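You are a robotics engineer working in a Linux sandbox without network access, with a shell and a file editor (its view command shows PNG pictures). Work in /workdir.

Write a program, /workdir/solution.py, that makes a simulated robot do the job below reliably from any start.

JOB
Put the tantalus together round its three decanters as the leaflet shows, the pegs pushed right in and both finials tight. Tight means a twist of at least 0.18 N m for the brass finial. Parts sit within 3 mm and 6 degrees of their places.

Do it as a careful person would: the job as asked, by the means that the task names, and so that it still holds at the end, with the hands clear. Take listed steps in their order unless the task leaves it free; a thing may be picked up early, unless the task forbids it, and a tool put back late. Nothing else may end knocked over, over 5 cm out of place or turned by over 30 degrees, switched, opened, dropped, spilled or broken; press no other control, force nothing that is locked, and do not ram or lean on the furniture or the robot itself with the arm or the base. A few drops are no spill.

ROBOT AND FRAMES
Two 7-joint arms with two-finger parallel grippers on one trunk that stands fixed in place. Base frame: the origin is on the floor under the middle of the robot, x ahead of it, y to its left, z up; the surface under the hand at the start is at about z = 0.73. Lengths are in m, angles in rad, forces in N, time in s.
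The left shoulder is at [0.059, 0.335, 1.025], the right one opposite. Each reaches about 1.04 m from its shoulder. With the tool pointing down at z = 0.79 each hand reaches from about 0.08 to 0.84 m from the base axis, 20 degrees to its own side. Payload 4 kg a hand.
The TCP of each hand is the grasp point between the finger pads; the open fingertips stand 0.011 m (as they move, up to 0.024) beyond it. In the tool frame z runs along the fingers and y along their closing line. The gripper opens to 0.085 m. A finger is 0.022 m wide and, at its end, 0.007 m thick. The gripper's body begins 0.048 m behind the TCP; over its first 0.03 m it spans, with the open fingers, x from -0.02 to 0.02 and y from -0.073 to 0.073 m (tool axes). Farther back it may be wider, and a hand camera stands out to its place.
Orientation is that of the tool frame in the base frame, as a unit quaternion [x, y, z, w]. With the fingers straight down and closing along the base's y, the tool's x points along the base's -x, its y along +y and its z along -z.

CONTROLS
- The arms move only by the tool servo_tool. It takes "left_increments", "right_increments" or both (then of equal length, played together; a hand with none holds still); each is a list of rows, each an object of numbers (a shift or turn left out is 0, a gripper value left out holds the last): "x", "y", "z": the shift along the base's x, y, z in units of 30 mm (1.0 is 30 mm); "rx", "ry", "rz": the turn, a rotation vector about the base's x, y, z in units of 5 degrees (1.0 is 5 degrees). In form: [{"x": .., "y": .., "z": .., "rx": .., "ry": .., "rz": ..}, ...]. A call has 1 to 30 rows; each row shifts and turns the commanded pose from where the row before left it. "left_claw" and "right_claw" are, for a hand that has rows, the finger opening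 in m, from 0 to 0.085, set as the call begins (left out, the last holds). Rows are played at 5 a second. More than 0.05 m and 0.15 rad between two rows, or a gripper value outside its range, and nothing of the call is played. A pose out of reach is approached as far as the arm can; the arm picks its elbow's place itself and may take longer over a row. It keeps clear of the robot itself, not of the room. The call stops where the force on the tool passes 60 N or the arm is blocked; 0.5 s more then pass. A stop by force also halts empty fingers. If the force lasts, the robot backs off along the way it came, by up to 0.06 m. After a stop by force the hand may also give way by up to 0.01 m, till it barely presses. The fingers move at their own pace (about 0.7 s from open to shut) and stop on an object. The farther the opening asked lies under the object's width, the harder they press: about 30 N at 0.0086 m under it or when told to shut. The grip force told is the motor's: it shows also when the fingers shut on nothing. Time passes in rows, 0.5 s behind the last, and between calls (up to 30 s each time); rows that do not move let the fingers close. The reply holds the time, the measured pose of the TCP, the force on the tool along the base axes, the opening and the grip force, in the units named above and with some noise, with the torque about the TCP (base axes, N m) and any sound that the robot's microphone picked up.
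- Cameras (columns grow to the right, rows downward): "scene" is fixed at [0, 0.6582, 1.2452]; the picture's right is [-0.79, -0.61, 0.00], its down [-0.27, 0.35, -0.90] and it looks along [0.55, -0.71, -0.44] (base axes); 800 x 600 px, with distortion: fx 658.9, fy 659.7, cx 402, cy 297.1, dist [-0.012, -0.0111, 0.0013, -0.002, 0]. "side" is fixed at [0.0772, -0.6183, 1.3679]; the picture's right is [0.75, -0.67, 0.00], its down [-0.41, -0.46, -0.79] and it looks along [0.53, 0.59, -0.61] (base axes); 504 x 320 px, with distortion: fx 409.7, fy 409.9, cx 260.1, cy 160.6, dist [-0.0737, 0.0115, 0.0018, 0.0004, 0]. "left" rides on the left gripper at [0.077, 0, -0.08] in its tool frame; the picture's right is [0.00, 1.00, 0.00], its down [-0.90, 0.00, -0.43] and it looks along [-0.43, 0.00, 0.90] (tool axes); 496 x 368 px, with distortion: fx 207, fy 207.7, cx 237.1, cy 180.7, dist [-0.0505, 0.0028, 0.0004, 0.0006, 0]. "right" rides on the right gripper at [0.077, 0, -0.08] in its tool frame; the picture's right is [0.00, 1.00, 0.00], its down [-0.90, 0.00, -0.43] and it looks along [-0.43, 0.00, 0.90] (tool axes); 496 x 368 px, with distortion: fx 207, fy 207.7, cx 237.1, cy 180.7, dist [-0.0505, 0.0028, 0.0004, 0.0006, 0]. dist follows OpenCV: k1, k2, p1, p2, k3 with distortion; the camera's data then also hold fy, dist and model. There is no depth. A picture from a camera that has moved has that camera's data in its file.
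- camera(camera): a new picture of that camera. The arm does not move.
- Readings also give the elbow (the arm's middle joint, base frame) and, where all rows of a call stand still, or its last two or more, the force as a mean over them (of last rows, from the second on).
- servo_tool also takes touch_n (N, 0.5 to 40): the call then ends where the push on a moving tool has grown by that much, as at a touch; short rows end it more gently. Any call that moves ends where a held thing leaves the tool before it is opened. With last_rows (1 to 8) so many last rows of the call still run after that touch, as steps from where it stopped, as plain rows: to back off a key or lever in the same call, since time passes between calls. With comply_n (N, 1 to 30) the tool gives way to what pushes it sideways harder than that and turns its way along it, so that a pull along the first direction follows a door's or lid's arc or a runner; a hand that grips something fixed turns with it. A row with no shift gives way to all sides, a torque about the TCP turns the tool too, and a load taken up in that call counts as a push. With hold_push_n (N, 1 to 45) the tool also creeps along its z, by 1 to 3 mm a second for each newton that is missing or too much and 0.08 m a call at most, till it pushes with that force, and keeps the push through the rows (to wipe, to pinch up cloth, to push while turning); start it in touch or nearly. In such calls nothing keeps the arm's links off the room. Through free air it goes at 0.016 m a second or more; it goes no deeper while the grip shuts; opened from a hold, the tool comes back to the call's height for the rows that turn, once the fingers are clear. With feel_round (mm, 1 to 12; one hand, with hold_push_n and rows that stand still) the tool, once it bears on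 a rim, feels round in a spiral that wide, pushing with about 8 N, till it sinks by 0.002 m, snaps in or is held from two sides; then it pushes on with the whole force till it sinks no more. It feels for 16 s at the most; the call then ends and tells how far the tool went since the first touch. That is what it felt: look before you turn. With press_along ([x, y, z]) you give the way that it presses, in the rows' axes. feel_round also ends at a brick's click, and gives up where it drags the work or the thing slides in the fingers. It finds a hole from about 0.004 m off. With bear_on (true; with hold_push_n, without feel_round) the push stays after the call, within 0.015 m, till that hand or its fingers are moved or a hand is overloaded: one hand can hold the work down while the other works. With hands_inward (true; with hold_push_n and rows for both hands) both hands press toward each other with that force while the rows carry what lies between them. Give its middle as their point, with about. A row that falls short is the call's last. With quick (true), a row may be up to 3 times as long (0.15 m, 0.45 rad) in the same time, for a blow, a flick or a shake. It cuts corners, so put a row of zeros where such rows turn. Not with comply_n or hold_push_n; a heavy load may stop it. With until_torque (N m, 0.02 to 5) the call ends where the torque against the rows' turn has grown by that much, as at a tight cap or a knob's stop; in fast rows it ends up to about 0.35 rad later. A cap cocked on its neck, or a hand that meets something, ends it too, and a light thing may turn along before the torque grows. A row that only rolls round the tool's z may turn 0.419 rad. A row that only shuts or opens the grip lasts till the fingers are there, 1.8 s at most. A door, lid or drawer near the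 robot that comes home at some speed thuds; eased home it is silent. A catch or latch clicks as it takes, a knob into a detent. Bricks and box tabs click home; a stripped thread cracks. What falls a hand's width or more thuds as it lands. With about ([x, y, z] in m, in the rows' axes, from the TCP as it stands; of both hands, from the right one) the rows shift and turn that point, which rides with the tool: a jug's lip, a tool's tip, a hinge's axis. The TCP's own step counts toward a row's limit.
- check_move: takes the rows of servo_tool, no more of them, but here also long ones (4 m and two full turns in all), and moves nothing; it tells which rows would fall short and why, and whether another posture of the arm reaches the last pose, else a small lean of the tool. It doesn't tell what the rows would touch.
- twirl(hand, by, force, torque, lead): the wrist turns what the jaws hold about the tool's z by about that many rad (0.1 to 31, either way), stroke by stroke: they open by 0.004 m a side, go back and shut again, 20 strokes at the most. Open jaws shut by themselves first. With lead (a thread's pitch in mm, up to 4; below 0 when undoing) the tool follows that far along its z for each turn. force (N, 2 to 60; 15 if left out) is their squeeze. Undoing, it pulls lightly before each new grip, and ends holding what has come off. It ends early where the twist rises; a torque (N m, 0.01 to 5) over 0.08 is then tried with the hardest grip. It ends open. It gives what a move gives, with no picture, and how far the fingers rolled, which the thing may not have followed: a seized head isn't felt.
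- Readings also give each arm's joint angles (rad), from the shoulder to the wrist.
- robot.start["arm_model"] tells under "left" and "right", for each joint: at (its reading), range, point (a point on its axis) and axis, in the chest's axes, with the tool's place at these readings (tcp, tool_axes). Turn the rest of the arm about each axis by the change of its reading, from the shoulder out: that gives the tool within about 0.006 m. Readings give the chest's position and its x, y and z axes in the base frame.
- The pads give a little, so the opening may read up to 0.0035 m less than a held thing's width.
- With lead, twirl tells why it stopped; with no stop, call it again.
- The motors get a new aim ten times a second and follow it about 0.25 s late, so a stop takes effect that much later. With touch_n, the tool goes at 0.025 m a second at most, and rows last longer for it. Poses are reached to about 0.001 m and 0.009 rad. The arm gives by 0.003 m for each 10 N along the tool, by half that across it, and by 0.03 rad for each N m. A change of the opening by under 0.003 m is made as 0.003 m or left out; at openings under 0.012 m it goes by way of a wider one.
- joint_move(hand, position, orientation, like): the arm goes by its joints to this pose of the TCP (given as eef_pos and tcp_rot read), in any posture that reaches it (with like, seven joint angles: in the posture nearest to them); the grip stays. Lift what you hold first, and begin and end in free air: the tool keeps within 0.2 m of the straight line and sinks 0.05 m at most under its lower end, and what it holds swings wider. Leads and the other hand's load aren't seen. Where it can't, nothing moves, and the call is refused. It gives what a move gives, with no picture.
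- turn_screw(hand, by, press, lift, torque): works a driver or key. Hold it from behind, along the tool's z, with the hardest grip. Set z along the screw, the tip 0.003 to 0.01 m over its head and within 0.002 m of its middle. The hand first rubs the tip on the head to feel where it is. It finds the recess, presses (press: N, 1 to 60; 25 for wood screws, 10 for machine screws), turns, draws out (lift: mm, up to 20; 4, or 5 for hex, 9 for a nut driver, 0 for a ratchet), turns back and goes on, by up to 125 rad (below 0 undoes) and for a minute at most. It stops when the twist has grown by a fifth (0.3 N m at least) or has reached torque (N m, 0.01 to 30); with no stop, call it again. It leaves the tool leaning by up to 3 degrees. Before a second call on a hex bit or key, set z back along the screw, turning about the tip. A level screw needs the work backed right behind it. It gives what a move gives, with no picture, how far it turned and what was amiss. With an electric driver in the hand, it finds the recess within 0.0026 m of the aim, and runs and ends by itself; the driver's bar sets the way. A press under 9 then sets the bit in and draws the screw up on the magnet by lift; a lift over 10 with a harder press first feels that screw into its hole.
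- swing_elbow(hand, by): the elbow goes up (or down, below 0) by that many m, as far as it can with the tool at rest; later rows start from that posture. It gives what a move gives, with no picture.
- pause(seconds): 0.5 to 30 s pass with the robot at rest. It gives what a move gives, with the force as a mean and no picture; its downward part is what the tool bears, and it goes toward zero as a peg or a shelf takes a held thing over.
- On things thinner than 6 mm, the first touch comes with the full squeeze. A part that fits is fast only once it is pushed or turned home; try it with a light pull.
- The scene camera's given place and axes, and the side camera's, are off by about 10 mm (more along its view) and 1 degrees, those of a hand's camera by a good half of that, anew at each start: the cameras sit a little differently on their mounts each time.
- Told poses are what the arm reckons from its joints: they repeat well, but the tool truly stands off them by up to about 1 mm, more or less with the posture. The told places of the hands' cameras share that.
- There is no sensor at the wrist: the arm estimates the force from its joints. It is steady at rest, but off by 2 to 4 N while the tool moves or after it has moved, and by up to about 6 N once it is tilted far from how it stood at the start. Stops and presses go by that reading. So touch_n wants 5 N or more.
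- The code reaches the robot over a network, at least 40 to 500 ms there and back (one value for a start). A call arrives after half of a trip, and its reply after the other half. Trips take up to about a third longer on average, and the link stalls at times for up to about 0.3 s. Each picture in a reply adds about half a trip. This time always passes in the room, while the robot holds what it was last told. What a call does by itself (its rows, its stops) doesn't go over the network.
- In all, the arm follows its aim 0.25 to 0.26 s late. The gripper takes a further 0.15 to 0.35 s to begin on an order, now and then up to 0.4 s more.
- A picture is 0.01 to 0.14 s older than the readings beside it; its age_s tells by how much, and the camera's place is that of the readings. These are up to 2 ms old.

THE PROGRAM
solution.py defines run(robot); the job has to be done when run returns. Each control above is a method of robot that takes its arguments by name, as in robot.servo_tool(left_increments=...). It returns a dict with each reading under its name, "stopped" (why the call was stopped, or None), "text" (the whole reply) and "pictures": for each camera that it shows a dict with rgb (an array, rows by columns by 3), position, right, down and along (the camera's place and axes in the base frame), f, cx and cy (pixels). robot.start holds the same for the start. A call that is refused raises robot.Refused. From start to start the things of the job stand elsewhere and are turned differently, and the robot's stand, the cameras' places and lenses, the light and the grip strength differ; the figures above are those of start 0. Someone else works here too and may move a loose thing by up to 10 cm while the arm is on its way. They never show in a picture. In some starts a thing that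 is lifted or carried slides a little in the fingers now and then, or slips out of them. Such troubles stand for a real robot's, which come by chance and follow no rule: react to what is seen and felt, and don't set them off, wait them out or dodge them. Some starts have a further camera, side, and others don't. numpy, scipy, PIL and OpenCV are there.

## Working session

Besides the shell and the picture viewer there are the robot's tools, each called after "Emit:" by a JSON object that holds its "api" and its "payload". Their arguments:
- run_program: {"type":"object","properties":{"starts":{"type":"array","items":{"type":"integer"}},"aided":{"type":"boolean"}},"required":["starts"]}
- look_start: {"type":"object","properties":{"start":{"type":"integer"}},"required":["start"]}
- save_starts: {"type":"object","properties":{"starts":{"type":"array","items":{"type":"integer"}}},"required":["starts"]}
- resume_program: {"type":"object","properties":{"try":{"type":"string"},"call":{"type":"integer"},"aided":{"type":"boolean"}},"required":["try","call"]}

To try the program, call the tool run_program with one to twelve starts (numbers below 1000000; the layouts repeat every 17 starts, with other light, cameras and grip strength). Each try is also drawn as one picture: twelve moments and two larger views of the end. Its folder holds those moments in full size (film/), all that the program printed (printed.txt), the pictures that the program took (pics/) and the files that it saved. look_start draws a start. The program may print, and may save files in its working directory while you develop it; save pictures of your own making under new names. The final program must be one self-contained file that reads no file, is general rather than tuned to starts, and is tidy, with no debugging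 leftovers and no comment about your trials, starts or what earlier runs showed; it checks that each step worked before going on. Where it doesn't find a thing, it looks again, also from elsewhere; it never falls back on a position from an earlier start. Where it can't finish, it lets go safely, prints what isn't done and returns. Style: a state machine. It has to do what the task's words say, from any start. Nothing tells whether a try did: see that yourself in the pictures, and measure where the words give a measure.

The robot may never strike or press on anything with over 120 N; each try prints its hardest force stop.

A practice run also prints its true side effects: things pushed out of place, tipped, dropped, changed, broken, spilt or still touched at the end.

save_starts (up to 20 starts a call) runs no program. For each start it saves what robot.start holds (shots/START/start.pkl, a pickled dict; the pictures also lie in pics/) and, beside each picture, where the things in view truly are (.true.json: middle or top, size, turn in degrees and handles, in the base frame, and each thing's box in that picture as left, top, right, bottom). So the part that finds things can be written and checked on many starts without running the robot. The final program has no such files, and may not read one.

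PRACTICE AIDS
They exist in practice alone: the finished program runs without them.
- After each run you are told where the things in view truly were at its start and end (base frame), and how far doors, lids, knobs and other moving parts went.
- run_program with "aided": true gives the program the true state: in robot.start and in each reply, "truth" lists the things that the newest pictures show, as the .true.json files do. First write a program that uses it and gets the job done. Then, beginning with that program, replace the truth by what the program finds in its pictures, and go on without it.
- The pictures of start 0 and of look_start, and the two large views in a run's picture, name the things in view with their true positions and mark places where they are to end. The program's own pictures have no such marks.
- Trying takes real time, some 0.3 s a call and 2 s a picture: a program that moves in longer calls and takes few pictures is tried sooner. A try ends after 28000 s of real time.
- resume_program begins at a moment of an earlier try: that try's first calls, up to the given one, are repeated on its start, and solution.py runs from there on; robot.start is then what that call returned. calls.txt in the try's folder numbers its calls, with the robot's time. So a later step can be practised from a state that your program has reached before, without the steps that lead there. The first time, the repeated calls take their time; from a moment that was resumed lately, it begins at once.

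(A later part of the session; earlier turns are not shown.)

```bash
cd /workdir && cat src/b_vision.py
```

```text
# ---------------------------------------------------------------- pictures

def camera_pose(picture):
    pose = shift(picture["position"])
    axes = np.c_[picture["right"], picture["down"], picture["along"]]
    pose[:3, :3] = Rotation.from_matrix(axes).as_matrix()
    return pose


COLOURS = ("wood", "brass", "red", "green", "blue", "paper", "seam", "table")
LINEAR = np.linspace(0, 1, 256, dtype=np.float32) ** 2.2


def ramp(x, off, on):
    return np.clip((x - off) / (on - off), 0, 1)


def colour_maps(light, clipped):
    """How much each pixel looks like each of COLOURS, given its light relative to the table's.

    clipped tells which channels are overexposed. A seam is an edge between two faces of pale
    wood. The last map tells how far a pixel can be trusted: not where it is black or glaring.
    """
    light = np.moveaxis(cv2.GaussianBlur(light, (0, 0), 0.7), -1, 0)
    r, g, b = np.log(light + 0.012)
    level, red, blue = (r + g + b) / 3, r - g, b - g
    warm, yellow = red + 0.1 * level.clip(max=0), 0.17 * level.clip(max=0) - blue
    table = (ramp(np.where(clipped[..., 0], warm, abs(warm)), 0.25, 0.15)
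             * ramp(np.where(clipped[..., 1], yellow, abs(yellow)), 0.4, 0.25))
    trust = ramp(level, -4, -3.3) * ramp(level, 1, 0.6).clip(0.2)
    dark_brass = ramp(np.log((light[1] + 0.002) / (light[2] + 0.002)), 1.5, 1.9)
    slope = np.hypot(*np.gradient(level))
    maps = [ramp(warm, 0.15, 0.3) * ramp(red, 1.25, 1) * ramp(blue, -1.3, -1) * ramp(blue, 0.3, 0.1),
            ramp(yellow - 0.6 * red.clip(0), 0.15, 0.45).clip(dark_brass) * ramp(red, -0.35, -0.15),
            ramp(red, 0.95, 1.3) * ramp(blue, 0.55, 0.35),
            ramp(red, -0.35, -0.7) * ramp(blue, -0.15, -0.45),
            ramp(blue, 0.45, 0.85) * ramp(level, -0.6, -1) * ramp(red, 0.4, 0.2),
            ramp(blue, 0.2, 0.4) * ramp(level, -1.6, -1.1) * ramp(red, 0, -0.15),
            ramp(slope, 0.04, 0.2) * cv2.erode(table * ramp(level, -2.6, -2), np.ones((5, 5)))]
    return np.dstack([*(trust * maps), table * ramp(level, -1.4, -0.9), trust])


class View:
    """A picture of a hand camera, with the tool's pose, opening and load at that moment."""

    def __init__(self, picture, mount, tool, width, load=None):
        self.told, self.mount, self.tool, self.width = camera_pose(picture), mount, tool, width
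        self.held = {load: copy.copy(load)}
        self.focal = np.array([picture["f"], picture.get("fy", picture["f"])])
        self.centre = np.array([picture["cx"], picture["cy"]])
        self.dist = picture.get("dist", (0,) * 5)
        self.rgb = np.ascontiguousarray(picture["rgb"], np.uint8)
        self.open = self.past_the_hand(width)
        self.colours = None

    def sort_colours(self, table_light):
        maps = colour_maps(self.light / table_light, cv2.blur(self.rgb, (3, 3)) > 240)
        self.colours = (255 * maps * self.open[..., None]).astype(np.uint8)

    @property
    def light(self):
        return cv2.LUT(self.rgb, LINEAR)

    @property
    def pose(self):
        return self.told @ self.mount

    def project(self, points):
        """Pixel places of points in the base frame; what is not ahead lands far outside."""
        pose = self.pose
        local = (points - pose[:3, 3]) @ pose[:3, :3]
        depth = np.maximum(local[..., 2], 1e-3)
        x, y = local[..., 0] / depth, local[..., 1] / depth
        rr = np.minimum(x * x + y * y, 4)
        k1, k2, p1, p2, k3 = self.dist
        gain = 1 + rr * (k1 + rr * (k2 + rr * k3))
        pixels = np.stack([x * gain + 2 * p1 * x * y + p2 * (rr + 2 * x * x),
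                           y * gain + 2 * p2 * x * y + p1 * (rr + 2 * y * y)], -1)
        return np.where(local[..., 2:] > 0.02, pixels * self.focal + self.centre, -1e4)

    def past_the_hand(self, width):
        """The mask of the pixels that the hand's own fingers leave free."""
        mask = np.zeros(self.rgb.shape[:2], np.uint8)
        mask[4:-4, 4:-4] = 1
        spheres = hand_spheres(width)
        spheres = spheres[(spheres[:, 2] > -0.09) & (np.abs(spheres[:, 0]) < 0.02)]
        centres = apply(self.tool, spheres[:, :3])
        depths = (centres - self.pose[:3, 3]) @ self.pose[:3, 2]
        for pixel, radius in zip(self.project(centres), spheres[:, 3] / depths * self.focal[0]):
            if np.abs(pixel).max() < 2000:
                cv2.circle(mask, tuple(np.round(pixel).astype(int)), int(radius * 1.1 + 2.5), 0, -1)
        return mask

    @staticmethod
    def sample(image, pixels, how=cv2.INTER_LINEAR):
        """The image's values at pixel places (n, m, 2), zero outside it."""
        return cv2.remap(image, pixels.astype(np.float32), None, how)

    def shows(self, points, pixels, others=(), slack=1.5 * MM):
        """Which points are in the picture, neither behind the hand nor behind another part."""
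        seen = self.sample(self.open, pixels[None], cv2.INTER_NEAREST)[0] > 0
        eye = self.pose[:3, 3]
        sight = unit(points - eye)
        for part in (self.held.get(other, other) for other in others):
            if (norm(np.cross(sight, part.centre - eye), axis=1)[seen] < norm(part.shape.half)).any():
                seen &= ~hidden(points, eye, part.shape.solids, part.pose, slack)
        return seen


def hidden(points, eye, solids, pose, slack):
    """Which points lie behind solids at a pose, these taken to be larger by a slack."""
    eye = apply(inv(pose), eye)
    rays = apply(inv(pose), points)[:, None] - eye + 1e-9
    half = solids[:, 3:6] + slack
    half[:, :2] -= 0.15 * solids[:, 6:]
    ends = [(solids[:, :3] + side * np.maximum(half, 0) - eye) / rays for side in (-1, 1)]
    enter, leave = np.minimum(*ends).max(-1), np.maximum(*ends).min(-1)
    before = 1 - (3 * MM + 2 * max(slack, 0)) / norm(rays, axis=-1)
    return ((enter < leave) & (leave > 0) & (enter < before)).any(1)


class Trace:
    """The visible edge samples of a shape in a view, and the picture's contrast across them."""

    STEP = 0.5

    def __init__(self, view, shape, pose, others, reach):
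        eye = view.pose[:3, 3]
        edges = carried(pose, shape.edges(apply(inv(pose), eye)[0]))
        back = unit(eye - edges[:, :3])
        one, two = (back * edges[:, 6:9]).sum(1), (back * edges[:, 9:12]).sum(1)
        keep = (np.maximum(one, two) > 0.15) & (np.minimum(abs(one), abs(two)) > 0.08)
        keep &= view.shows(edges[:, :3], view.project(edges[:, :3]), others)
        keep &= ~hidden(edges[:, :3], eye, shape.solids[:len(shape.blocks)], pose, -0.7 * MM)
        edges, self.outline = edges[keep], (one * two < 0)[keep]
        self.local = apply(inv(pose), edges[:, :3])
        self.pixels = view.project(edges[:, :3])
        along = unit(view.project(edges[:, :3] + 1e-4 * edges[:, 3:6]) - self.pixels)
        self.normal = along[:, ::-1] * (-1, 1)
        outward = view.project(edges[:, :3] + 1e-4 * (edges[:, 6:9] + edges[:, 9:12])) - self.pixels
        self.normal *= np.where((outward * self.normal).sum(1) < 0, -1, 1)[:, None]
        self.offsets = np.arange(-reach - 1, reach + 1.01, self.STEP)
        self.contrast = np.zeros((len(edges), len(self.offsets)))
        if len(edges):
            steps = np.arange(-reach - 2, reach + 2.01, self.STEP)
            across = self.pixels[:, None] + steps[:, None] * self.normal[:, None]
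            image = view.light
            light = sum(view.sample(image, across + k * along[:, None], cv2.INTER_CUBIC)
                        for k in (-1, 0, 1)).clip(0) / 3
            self.rise = norm(light[:, 4:] - light[:, :-4], axis=2)
            level = (light[:, 4:] + light[:, :-4]).mean(2) / 2
            self.contrast = self.rise / (level + 0.004) ** 0.75

    def best_slide(self, reach):
        """The shift in the picture that lays the most samples on edges."""
        slides = grid(*[np.arange(-reach, reach + 0.1)] * 2)
        slides = slides[norm(slides, axis=1) <= reach]
        columns = np.round((slides @ self.normal.T - self.offsets[0]) / self.STEP).astype(int)
        found = np.sqrt(np.minimum(self.contrast, 1))[np.arange(len(self.normal)), columns].mean(1)
        return slides[np.argmax(found * (1 - 0.1 * (norm(slides, axis=1) / reach) ** 2))]

    def match(self, spread, slide=(0, 0)):
        """For each sample the offset to the likeliest edge near it, and that edge's weight."""
        rise = self.rise
        peak = np.zeros(rise.shape, bool)
        peak[:, 1:-1] = (rise[:, 1:-1] >= rise[:, :-2]) & (rise[:, 1:-1] > rise[:, 2:])
        away = self.offsets - (self.normal @ slide)[:, None]
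        merit = peak * np.minimum(self.contrast, 0.6) * np.exp(-0.5 * (away / spread) ** 2)
        rows, k = np.arange(len(rise)), merit.argmax(1).clip(1, rise.shape[1] - 2)
        a, b, c = rise[rows, k - 1], rise[rows, k], rise[rows, k + 1]
        offset = self.offsets[k] + self.STEP * 0.5 * (a - c) / np.minimum(a - 2 * b + c, -1e-9)
        weight = np.clip((self.contrast[rows, k] - 0.06) / 0.25, 0, 1) * (merit[rows, k] > 0.01)
        return np.where(weight > 0, offset, 0), weight


def doubt(sizes, axes=UPRIGHT):
    """How firmly a pose is known, from its likely errors (mm, degrees) along some axes."""
    both = np.kron(np.eye(2), axes[:3, :3])
    return both @ np.diag(1 / (np.array(sizes) * np.repeat((MM, DEG), 3)) ** 2) @ both.T


LEVEL, PROPPED = doubt((15, 15, 0.3, 0.15, 0.15, 8)), doubt((6, 6, 4, 8, 8, 8))
STANDING, MOUNTED = doubt((2, 2, 0.2, 0.15, 0.15, 1)), doubt((5, 5, 7, 0.6, 0.6, 0.6))
HELD, HELD_WOOD = (0.4, 0.3, 0.4, 0.4, 0.5, 0.4), (0.6, 0.4, 0.6, 0.6, 2, 0.6)


def fit_edges(views, shape, pose, firmness, others, reach, mounts=()):
    """Lay a shape on the edges in the views, up to reach pixels from where a pose puts it.

    The camera mounts that are listed are corrected along the way. Gives the pose and the
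    share of the shape's edges that were found.
    """
    back = shift(-shape.middle)
    now = first = pose @ inv(back)
    size, swell = 7 + 6 * len(mounts), 0.0
    spreads = [s for s in (2.5, 2.0, 1.5, 1.2, 1.0) if s <= reach]
    for spread in spreads:
        sliding = spread == spreads[0] and reach > 3
        matches = []
        for view in views:
            trace = Trace(view, shape, now @ back, others, reach + 3 if sliding else 5)
            if len(trace.local) >= 6:
                offset, weight = trace.match(spread, trace.best_slide(reach) if sliding else (0, 0))
                matches.append((view, trace, trace.pixels + offset[:, None] * trace.normal, weight))
        for again in range(3):
            H, g = np.zeros((size, size)), np.zeros(size)
            hits = samples = 0
            for view, trace, target, weight in matches:
                P = apply(now @ back, trace.local)
                pixels = view.project(P + np.r_[np.zeros((1, 3)), 1e-5 * np.eye(3)][:, None])
                across = ((pixels - target) * trace.normal).sum(-1)
                error, slope = across[0] + swell * trace.outline, (across[1:] - across[0]).T / 1e-5
                J = np.zeros((len(P), size))
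                J[:, :7] = np.c_[slope, np.cross(P - now[:3, 3], slope), trace.outline]
                for k, mount in enumerate(mounts):
                    if mount is view.mount:
                        lever, axes = np.cross(P - view.pose[:3, 3], slope), view.told[:3, :3]
                        J[:, 7 + 6 * k:13 + 6 * k] = -np.c_[slope @ axes, lever @ axes]
                scale = reach if sliding and not again else 0.45 * spread
                trust = weight / (1 + (error / scale) ** 2) / (0.15 + 0.01 * len(P))
                H += J.T @ (J * trust[:, None])
                g += J.T @ (trust * error)
                hits += ((weight > 0.2) & (abs(error) < 0.8)).sum()
                samples += len(P)
            prior = block_diag(firmness, 1 / 0.4 ** 2, *(MOUNTED for _ in mounts))
            strayed = np.hstack([between(first, now), swell, *(between(UPRIGHT, m) for m in mounts)])
            step = -np.linalg.solve(H + prior, g + prior @ strayed)
            now, swell = moved(now, step[:6]), swell + step[6]
            for mount, motion in zip(mounts, step[7:].reshape(-1, 6)):
                mount[:] = moved(mount, motion)
    return now @ back, hits / max(samples, 1)


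def fit_mouth(views, pose, others):
    """Shift a standing decanter so that the even, dark ring of its mouth matches the views.

    Gives the pose and how well it matches, up to 1.
    """
    moves = grid(*[np.arange(-4.5, 4.6, 0.25) * MM] * 2, [0])
    radii = np.array([9.7, 11.6, 13.2, 15.1]) * MM
    rings, scores = hoops(pose, [NECK_TOP] * 4, radii, 32).reshape(4, 32, 3), []
    for view in views:
        seen = view.shows(rings[1], view.project(rings[1]), others)
        if seen.sum() >= 10:
            light = np.log(view.light + 0.01)
            shades = [view.sample(light, view.project(ring[seen] + moves[:, None])) for ring in rings]
            unlike = norm(shades - np.median(shades[1], axis=1)[:, None], axis=-1).clip(max=0.5)
            scores.append((1, -1, -1, 1) @ unlike.mean(-1))
    if not scores:
        return pose, 0
    score = np.mean(scores, axis=0) - 0.04 * (norm(moves, axis=1) / (4 * MM)) ** 2
    return shift(moves[score.argmax()]) @ pose, score.max()


def fit_tip(view, pose):
    """Swing a peg that is held by its head so that it ends where its bright shaft does in a view.

    Gives the pose and how well it matches, up to 1.
    """
    head, across = apply(pose, Z * PEG_HEAD / 2)[0], view.tool[:3, 1]
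    pitches, sides = np.arange(20, -16, -0.25) * DEG, np.arange(-9.5, 9.6, 0.5)
    axes = (turn(np.outer(pitches, across)) @ pose)[:, None, :3, 2]
    shafts = (PEG_LENGTH - PEG_HEAD / 2) * axes + np.outer(sides * MM, across)
    light = view.sample(view.light, view.project(head + shafts)) + 0.0015
    middle, beside = np.log(cv2.blur(light, (9, 1)))[:, 11:-11], np.log(cv2.blur(light, (3, 1)))
    red, green, blue = np.moveaxis([middle - beside[:, 1:-21], middle - beside[:, 21:-1]], -1, 0)
    stripe = np.tanh(4 * np.maximum(green - 0.2 * red - 0.6 * blue, -0.3 * blue - 0.35).min(0).clip(0))
    ends = cv2.filter2D(stripe, -1, np.repeat((0.05, -0.05), 20)[:, None])[20:-20] - 0.01 * sides[11:-11] ** 2
    row, column = np.unravel_index(ends.argmax(), ends.shape)
    swing = np.cross(pose[:3, 2], unit(shafts[row + 13, column + 11]))
    return shift(head) @ turn(swing) @ shift(-head) @ pose, ends.max()
```

```bash
cd /workdir && cat src/c_search.py
```

```text
# ---------------------------------------------------------------- finding the parts

CORNER, CELL, CELLS = np.array([0.1, -0.9, TABLE]), np.array([5, 5, 8]) * MM, (220, 300, 19)
FLOOR = (CORNER + CELL * grid(*map(np.arange, CELLS[:2]), [0])).reshape(*CELLS[:2], 3)


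def to_cells(points):
    """The indices of the floor cells under points."""
    cells = np.round((points[..., :2] - CORNER[:2]) / CELL[:2]).astype(int)
    return tuple(np.moveaxis(cells.clip(0, np.array(CELLS[:2]) - 1), -1, 0))


def footprints(parts):
    """The mask of the floor cells that lie under parts."""
    mask = np.zeros(CELLS[:2], np.uint8)
    for part in parts:
        rows, columns = to_cells(apply(part.pose, part.shape.skin))
        cv2.fillConvexPoly(mask, cv2.convexHull(np.c_[columns, rows].astype(np.int32)), 1)
    return mask


def table_light(views):
    """The colour of the lit table top, which fills most of the space ahead of the robot."""
    points = grid(np.arange(0.5, 0.7, 0.01), np.arange(-0.5, 0.2, 0.01), [TABLE])
    found = []
    for view in views:
        pixels = view.project(points)
        found.append(view.sample(view.light, pixels[None])[0][view.shows(points, pixels)])
    found = np.vstack(found)
    return np.median(found[found[:, 1] >= np.median(found[:, 1])], axis=0)


class Volume:
    """Cells over the table, each with how far the views agree that it shows each colour."""

    def __init__(self, views):
        self.cells = np.zeros((len(COLOURS), *CELLS), np.float16)
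        for k in range(CELLS[2]):
            layer = FLOOR + Z * k * CELL[2]
            total = sum(view.sample(view.colours, view.project(layer), cv2.INTER_NEAREST)
                        / np.float32(255) for view in views)
            self.cells[..., k] = np.moveaxis(total[..., :-1] / (total[..., -1:] + 0.3), -1, 0)

    def table_top(self):
        """The mask of the floor cells where the table is bare, and two opposite corners of it."""
        seen = self.cells[COLOURS.index("table"), :, :, 0].astype(np.float32)
        bare = cv2.morphologyEx((seen > 0.6).astype(np.uint8), cv2.MORPH_OPEN, np.ones((5, 5)))
        _, labels = cv2.connectedComponents(cv2.dilate(bare, np.ones((9, 9))))
        bare *= labels == np.bincount(labels[bare > 0], minlength=1).argmax()
        rows = cv2.morphologyEx(bare, cv2.MORPH_OPEN, np.ones((13, 13))).any(1)
        places = FLOOR[rows][:, seen[rows].sum(0) > rows.sum() / 4, :2]
        if not places.size:
            raise Setback("the table is not in view")
        return bare, np.array([places[0, 0], places[-1, -1]])

    def take_out(self, part):
        """Empty the cells that a known part accounts for."""
        near = norm(FLOOR[..., :2] - part.centre[:2], axis=-1) < norm(part.shape.half) + 0.01
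        points = FLOOR[near][:, None] + np.outer(np.arange(CELLS[2]) * CELL[2], Z)
        free = part.shape.distance(apply(inv(part.pose), points)) > 4 * MM
        self.cells[COLOURS.index(part.colour)][near] *= free

    def candidates(self, part, rest, places, count):
        """Poses, at some of the places, in which the part fills cells of its colour and no others."""
        cells = self.cells[COLOURS.index(part.colour)].astype(np.float32)
        strides = np.array(cells.strides) // cells.itemsize
        reach = np.ones([2 * int(part.shape.half.min() / CELL[0] + 1) + 1] * 2)
        low = cv2.dilate(cells[..., :7].max(-1), reach) > 0.2
        places = places[(cells[..., 12] > 0.15 if part.shape is LEAFLET else low)[to_cells(places)]]
        starts = np.round((places - CORNER) / CELL).astype(int) @ strides

        def scores(which, probes):
            filled, spilt = (cells.take(starts[which, None] + p, mode="clip") for p in probes)
            return filled.mean(1) - spilt.mean(1)

        points = [apply(rest, p) for p in part.shape.probes(part.colour)]
        points = [p[(p[:, 2] > -3 * MM) & (p[:, 2] < 0.14)] for p in points]
        ways = int(np.clip(norm(points[0][:, :2], axis=1).max() / (2 * MM), 16, 90))
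        found, chosen = [], []
        for heading in headings(part.shape, rest, ways):
            probes = [np.round(apply(heading, p) / CELL).astype(int) @ strides for p in points]
            best = np.argsort(-scores(slice(None), [p[::7] for p in probes]))[:150]
            found += [(score, places[k], heading @ rest) for score, k in zip(scores(best, probes), best)]
        for score, place, way in sorted(found, key=lambda entry: -entry[0])[:1500]:
            if score > 0.08 and len(chosen) < count and not any(
                    norm(p - place) < 0.02 and w[:, 2] @ way[:, 2] > 0 for p, w in chosen):
                chosen.append((place, way))
        return [shift(place) @ way for place, way in chosen]


def headings(shape, rest, count):
    """Turns about the vertical; a round part that stands on end needs but one."""
    count = 1 if shape.round and abs(rest[2, 2]) > 0.99 else count
    return turn(np.outer(np.arange(count) * 2 * np.pi / count, Z))


def agreement(part, pose, views, others):
    """How much of what the views show of a part, taken to be at a pose, has its colour."""
    points = apply(pose, part.shape.probes(part.colour)[0])
    total = np.zeros(len(COLOURS) + 1)
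    for view in views:
        pixels = view.project(points)
        seen = view.shows(points, pixels, others)
        total += view.sample(view.colours, pixels[None], cv2.INTER_NEAREST)[0][seen].sum(0) / 255
    return total[COLOURS.index(part.colour)] / (total[-1] + 2)


def lying(shape, pose):
    """A pose turned about the part's axis so that its y is level, where that changes nothing."""
    if not shape.round:
        return pose
    level = np.cross(Z, pose[:3, 2]) if abs(pose[2, 2]) < 0.99 else Y - pose[:3, 2] * pose[1, 2]
    result = pose.copy()
    result[:3, :2] = np.c_[np.cross(unit(level), pose[:3, 2]), unit(level)]
    return result


def at_rest(shape, pose):
    """The nearest pose in which the shape rests on the table."""
    pose = lying(shape, pose)
    rests = [rest @ spin for rest in shape.rests for spin in (UPRIGHT, turn(Z * np.pi))]
    rest = max(rests, key=lambda T: T[2, :3] @ pose[2, :3])
    level = pose[:3, :3] @ rest[:3, :3].T
    heading = np.arctan2(level[1, 0] - level[0, 1], level[0, 0] + level[1, 1])
    return shift([*apply(pose, shape.middle)[0, :2], TABLE]) @ turn(Z * heading) @ rest


def resting(shape, pose):
    """Whether a pose is one in which the shape rests on the table."""
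    return stride(between(shape.like(at_rest(shape, pose), pose), pose)) < MM


def slid(shape, pose, shifts):
    """A pose shifted level along the shape's length, by each of some amounts."""
    return shift(np.outer(shifts, pose[:3, shape.half.argmax()] * (1, 1, 0))) @ pose


def stride(steps):
    """How far any point of a hand or a part moves, roughly, for shifts and turns."""
    return norm(steps[..., :3], axis=-1) + 0.15 * norm(steps[..., 3:], axis=-1)


ORDER = ("green", "red", "blue")
FLAT_TOPPED = (PLINTH, RACK, PEG_REST)
IN_GROOVE = shift(np.array([-47, 0, 16.3]) * MM) @ turn(Y * np.pi / 2)
GROOVES = [turn(Z * way) @ shift(Y * y * MM) @ IN_GROOVE for way in (0, np.pi) for y in (-28, 28)]
FOUND, FARTHEST = 0.35, 0.95
SLIDE_MARGINS = {POST: 0.08, BAR: 0.08, PEG: 0.12, DECANTER: 0.1, STOPPER: 0.13, FINIAL: 0.2}


def area_round(point, radius):
    return norm(FLOOR[..., :2] - point[:2], axis=-1) < radius


class World:
    """What is known of the table and of the things on it."""

    def __init__(self):
        self.plinth, self.bar = Part("plinth", PLINTH, "wood"), Part("bar", BAR, "wood")
        self.posts = [Part("post", POST, "wood") for _ in range(2)]
        self.pegs = [Part("peg", PEG, "brass") for _ in range(2)]
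        self.finials = [Part("finial", FINIAL, "brass") for _ in range(2)]
        self.decanters = [Part(f"{colour} decanter", DECANTER, colour) for colour in ORDER]
        self.stoppers = [Part(f"{colour} stopper", STOPPER, colour) for colour in ORDER]
        self.peg_rest, self.lamps = Part("peg rest", PEG_REST, "seam"), Part("wall lamps", LAMPS, "brass")
        self.fixtures = [Part("leaflet", LEAFLET, "paper"), Part("rack", RACK, "seam"), self.peg_rest, self.lamps]
        self.pieces = [self.bar, *self.posts, *self.decanters, *self.stoppers,
                       *self.pegs, *self.finials]
        self.parts = [self.plinth, *self.fixtures, *self.pieces]
        self.table, self.top = np.zeros(CELLS[:2], np.uint8), np.zeros((0, 2))

    def note_table(self, bare, corners):
        """Add to what is known of the table: the mask of its free cells and its corners.

        The wall lamps that overhang it are counted from its near left corner.
        """
        corners = np.vstack([self.top, corners])
        self.top = np.array([corners.min(0), corners.max(0)])
        self.table |= bare & self.over_table(FLOOR, 0.01)
        self.put(self.lamps, shift([*self.top.diagonal(), TABLE]))

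    def over_table(self, points, margin):
        return ((points[..., :2] > self.top[0] - margin) & (points[..., :2] < self.top[1] + margin)).all(-1)

    def around(self, *left_out):
        """The things whose place is known, but for some; a plinth in doubt counts where it was."""
        return [part for part in self.parts if part not in left_out
                and (part.sure or (part is self.plinth and part.pose is not None))]

    def lost(self, among):
        return [part for part in among if not part.sure and not part.slot]

    def loose(self):
        return [part for part in self.pieces if part.sure and not part.slot]

    def clearance(self, parts):
        """For each floor cell, the distance to parts, to unknown things and to the table's rim."""
        free = np.pad(self.table & self.over_table(FLOOR, -0.01) & (1 - footprints(parts)), 1)
        return cv2.distanceTransform(free, cv2.DIST_L2, 5)[1:-1, 1:-1] * CELL[0]

    def ground(self, area):
        """The places in an area where a thing could lie: on the table, and on other things."""
        heights = np.where(self.over_table(FLOOR, 0.005), 0.0, -1.0)
        for part in self.around():
            near = footprints([part]) > 0
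            local = apply(inv(part.pose), FLOOR[near] + 5 * MM * Z)
            top = np.full(len(local), part.shape.high[2] if part.shape in FLAT_TOPPED else -1)
            for x, y, radius, floor in part.shape.holes if part is self.plinth else ():
                top[norm(local[:, :2] - (x, y), axis=1) < radius] = floor
            covered = (part.shape.distance(local) < 0) | (part.shape is LEAFLET)
            heights[near] = np.where(covered, top, heights[near])
        places = FLOOR + heights[..., None] * Z
        return places[area & (heights == 0)], places[area & (heights > 0)]

    def put(self, part, pose):
        """Note a part's pose; what is fitted to the plinth goes with it."""
        for rider in self.pieces if part is self.plinth else ():
            if rider.slot:
                rider.pose = pose @ inv(part.pose) @ rider.pose
        part.pose, part.sure = pose, True

    def best_views(self, part, pose, views):
        """The five views that show a part at a pose best, of those that show a good deal of it."""
        points, others = apply(pose, part.shape.probes(part.colour)[0][::4]), self.around(part)
        shown = {view: view.shows(points, view.project(points), others).mean() for view in views}
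        return sorted((view for view in views if shown[view] > 0.15),
                      key=lambda view: -shown[view] / norm(view.pose[:3, 3] - points.mean(0)))[:5]

    def refit(self, part, pose, views, reach=8, firmness=LEVEL, mounts=()):
        """Fit a part from a pose on; gives the new pose and how well it matches, up to 1."""
        others = self.around(part)
        flat = firmness is LEVEL and resting(part.shape, pose)
        pose, share = fit_edges(views, part.shape, pose, firmness, others, reach, mounts)
        pose = at_rest(part.shape, pose) if flat else lying(part.shape, pose)
        enough = 0.25 if part.colour == "seam" else 0.67
        return pose, share * np.sqrt(min(1, agreement(part, pose, views, others) / enough))

    def follow_up(self, part, views, near=LEVEL, far=LEVEL):
        """Fit a part where it is thought to be or, if that matches clearly better, farther off.

        Cut glass shows so many edges that a free fit matches it almost anywhere, while the
        outline of a decanter shows only in part. A long part that has been shifted along
        itself still half matches where it was.
        """
        def wide_fit(start):
            return self.refit(part, self.refit(part, start, views, 16, far)[0], views, 3, far)

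        margin = 0.08 if far is LEVEL else 0.35 if part.colour in ORDER else 0.18
        fits = [(*self.refit(part, part.pose, views, 3, near), 0), (*wide_fit(part.pose), margin)]
        if far is LEVEL and part.colour == "wood" and fits[1][1] < 0.75:
            fits += [(*wide_fit(start), 0.2) for start in slid(part.shape, part.pose, np.linspace(-0.1, 0.1, 12))]
        pose, quality, _ = max(fits, key=lambda fit: fit[1] - fit[2])
        return part.shape.like(pose, part.pose), quality * (1.5 if part.shape is DECANTER else 1)

    def follow_load(self, part, view, taken_at):
        """The pose of a part in the fingers: where it was, or slid down between the pads.

        It may have slid as the tool stands now, as it stood at the taking, or on the way.
        """
        firmness = doubt(HELD_WOOD if part.colour == "wood" else HELD, view.tool)
        ups = [view.tool[:3, :3] @ unit(tool[2, :3] * (1, 0, 1)) for tool in (view.tool, taken_at)]
        ups = ups[:1] if ups[0] @ ups[1] > 0.9 else [*ups, unit(sum(ups))]
        best, best_merit = part.pose, FOUND
        for sag, up in [(0, Z), *itertools.product((1.5, 3, 4.5, *range(6, 40, 2)), ups)]:
            if sag > 10 and best_merit > 0.6:
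                break
            pose, quality = self.refit(part, shift(-sag * MM * up) @ part.pose, [view], 3, firmness)
            merit = quality - (SLIDE_MARGINS[part.shape] + 0.007 * sag if sag else 0)
            if merit > best_merit:
                best, best_merit = pose if sag or part.colour not in ORDER else part.pose, merit
        if part.shape is PEG and view.tool[:3, 0] @ best[:3, 2] < 0 and view.width > 12 * MM:
            pose, quality = fit_tip(view, best)
            best = pose if quality > 0.6 else best
        return part.shape.like(best, part.pose)

    def find_upright(self, part, pose, views):
        """Note just where a post or a decanter stands in the plinth, if the views show that."""
        if part.shape is DECANTER:
            pose, quality = fit_mouth(views, pose, self.around(part))
        else:
            pose, quality = fit_edges(views, POST, pose, STANDING, self.around(part), 4)
        if quality > (0.25 if part.shape is DECANTER else 0.4):
            part.pose = pose

    def reorient(self, part, views):
        """Try every way in which a part can lie where it was found; gives how well the best matches."""
        height = max(0, apply(part.pose, part.shape.skin)[:, 2].min() - TABLE)
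        place = shift([*part.centre[:2], TABLE + height * (height > 4 * MM)])
        fits = [self.refit(part, part.pose, views)]
        for rest in part.shape.rests if part.shape in (STOPPER, FINIAL) else ():
            fits += [self.refit(part, place @ heading @ rest, views) for heading in headings(part.shape, rest, 8)]
        pose = max(fits, key=lambda fit: fit[1])[0]
        level = self.refit(part, pose, views, 4)
        propped = self.refit(part, self.refit(part, pose, views, 6, PROPPED)[0], views, 4, PROPPED)
        part.pose, quality = propped if propped[1] > level[1] + 0.1 else level
        part.sure = quality > FOUND
        return quality

    def guesses(self, part, volume, area):
        """Poses that a part may be in, with their odds, the likeliest kinds first."""
        on_table, raised = self.ground(area & (part.shape is LEAFLET or FLOOR[..., 0] < FARTHEST))
        if part.shape is PEG and self.peg_rest.sure:
            yield from ((1.2, self.peg_rest.pose @ groove) for groove in GROOVES)
        if part is self.peg_rest:
            pairs = volume.candidates(Part("pegs", PEG_PAIR, "brass"), IN_GROOVE, on_table, 5)
            yield from ((1.2, pair @ inv(GROOVES[0])) for pair in pairs)
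        if part.pose is not None:
            yield 1, part.pose
            yield from ((1, self.plinth.pose @ pose) for pose in part.dropped_in)
        usual, *unusual = part.shape.rests
        kinds = [(1, usual, on_table, 5), *((0.75, rest, on_table, 3) for rest in unusual)]
        if part in self.pieces:
            kinds += [(0.65, rest, raised, 2) for rest in part.shape.rests]
        for odds, rest, places, count in kinds:
            yield from ((odds, pose) for pose in volume.candidates(part, rest, places, count))

    def search(self, wanted, views, volume, area=True):
        """Look for parts in an area, or all over the table; those that are found become sure."""
        for part in self.around():
            volume.take_out(part)
        for part in wanted:
            odds, pose = self.best_guess(part, self.guesses(part, volume, area), views)
            if odds and part.shape in (POST, BAR, PEG, PEG_REST, RACK):
                middle = shift(apply(pose, part.shape.middle)[0])
                ways, shifts = (pose, middle @ turn(Z * np.pi) @ inv(middle) @ pose), np.arange(-2, 3) * 11 * MM
                rivals = [(odds, start) for way in ways for start in slid(part.shape, way, shifts)]
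                odds, pose = self.best_guess(part, rivals, views)
            if odds:
                self.put(part, part.shape.like(pose, turn(Z * -np.pi / 2)) if part is self.plinth else pose)
                volume.take_out(part)

    def best_guess(self, part, guesses, views):
        """The odds and the fitted pose of the guess that matches best; odds of 0 if none does."""
        best, best_merit = (0, None), 0
        for odds, pose in guesses:
            if best_merit > 0.8 * odds and odds < min(1, best[0]):
                break
            near = self.best_views(part, pose, views)
            for pixels in (8, 8, 4):
                pose, quality = self.refit(part, pose, near, pixels)
            if quality > FOUND and odds * quality > best_merit and self.has_room(part, pose):
                best, best_merit = (odds, pose), odds * quality
        return best

    def has_room(self, part, pose):
        """Whether a part could be at a pose: over the table, and not within another part."""
        points = apply(pose, part.shape.probes(part.colour)[0])
        return self.over_table(points.mean(0), 0) and all(
            (other.shape.distance(apply(inv(other.pose), points)) < -MM).mean() < 0.15
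            for other in self.around(part, self.peg_rest))
```

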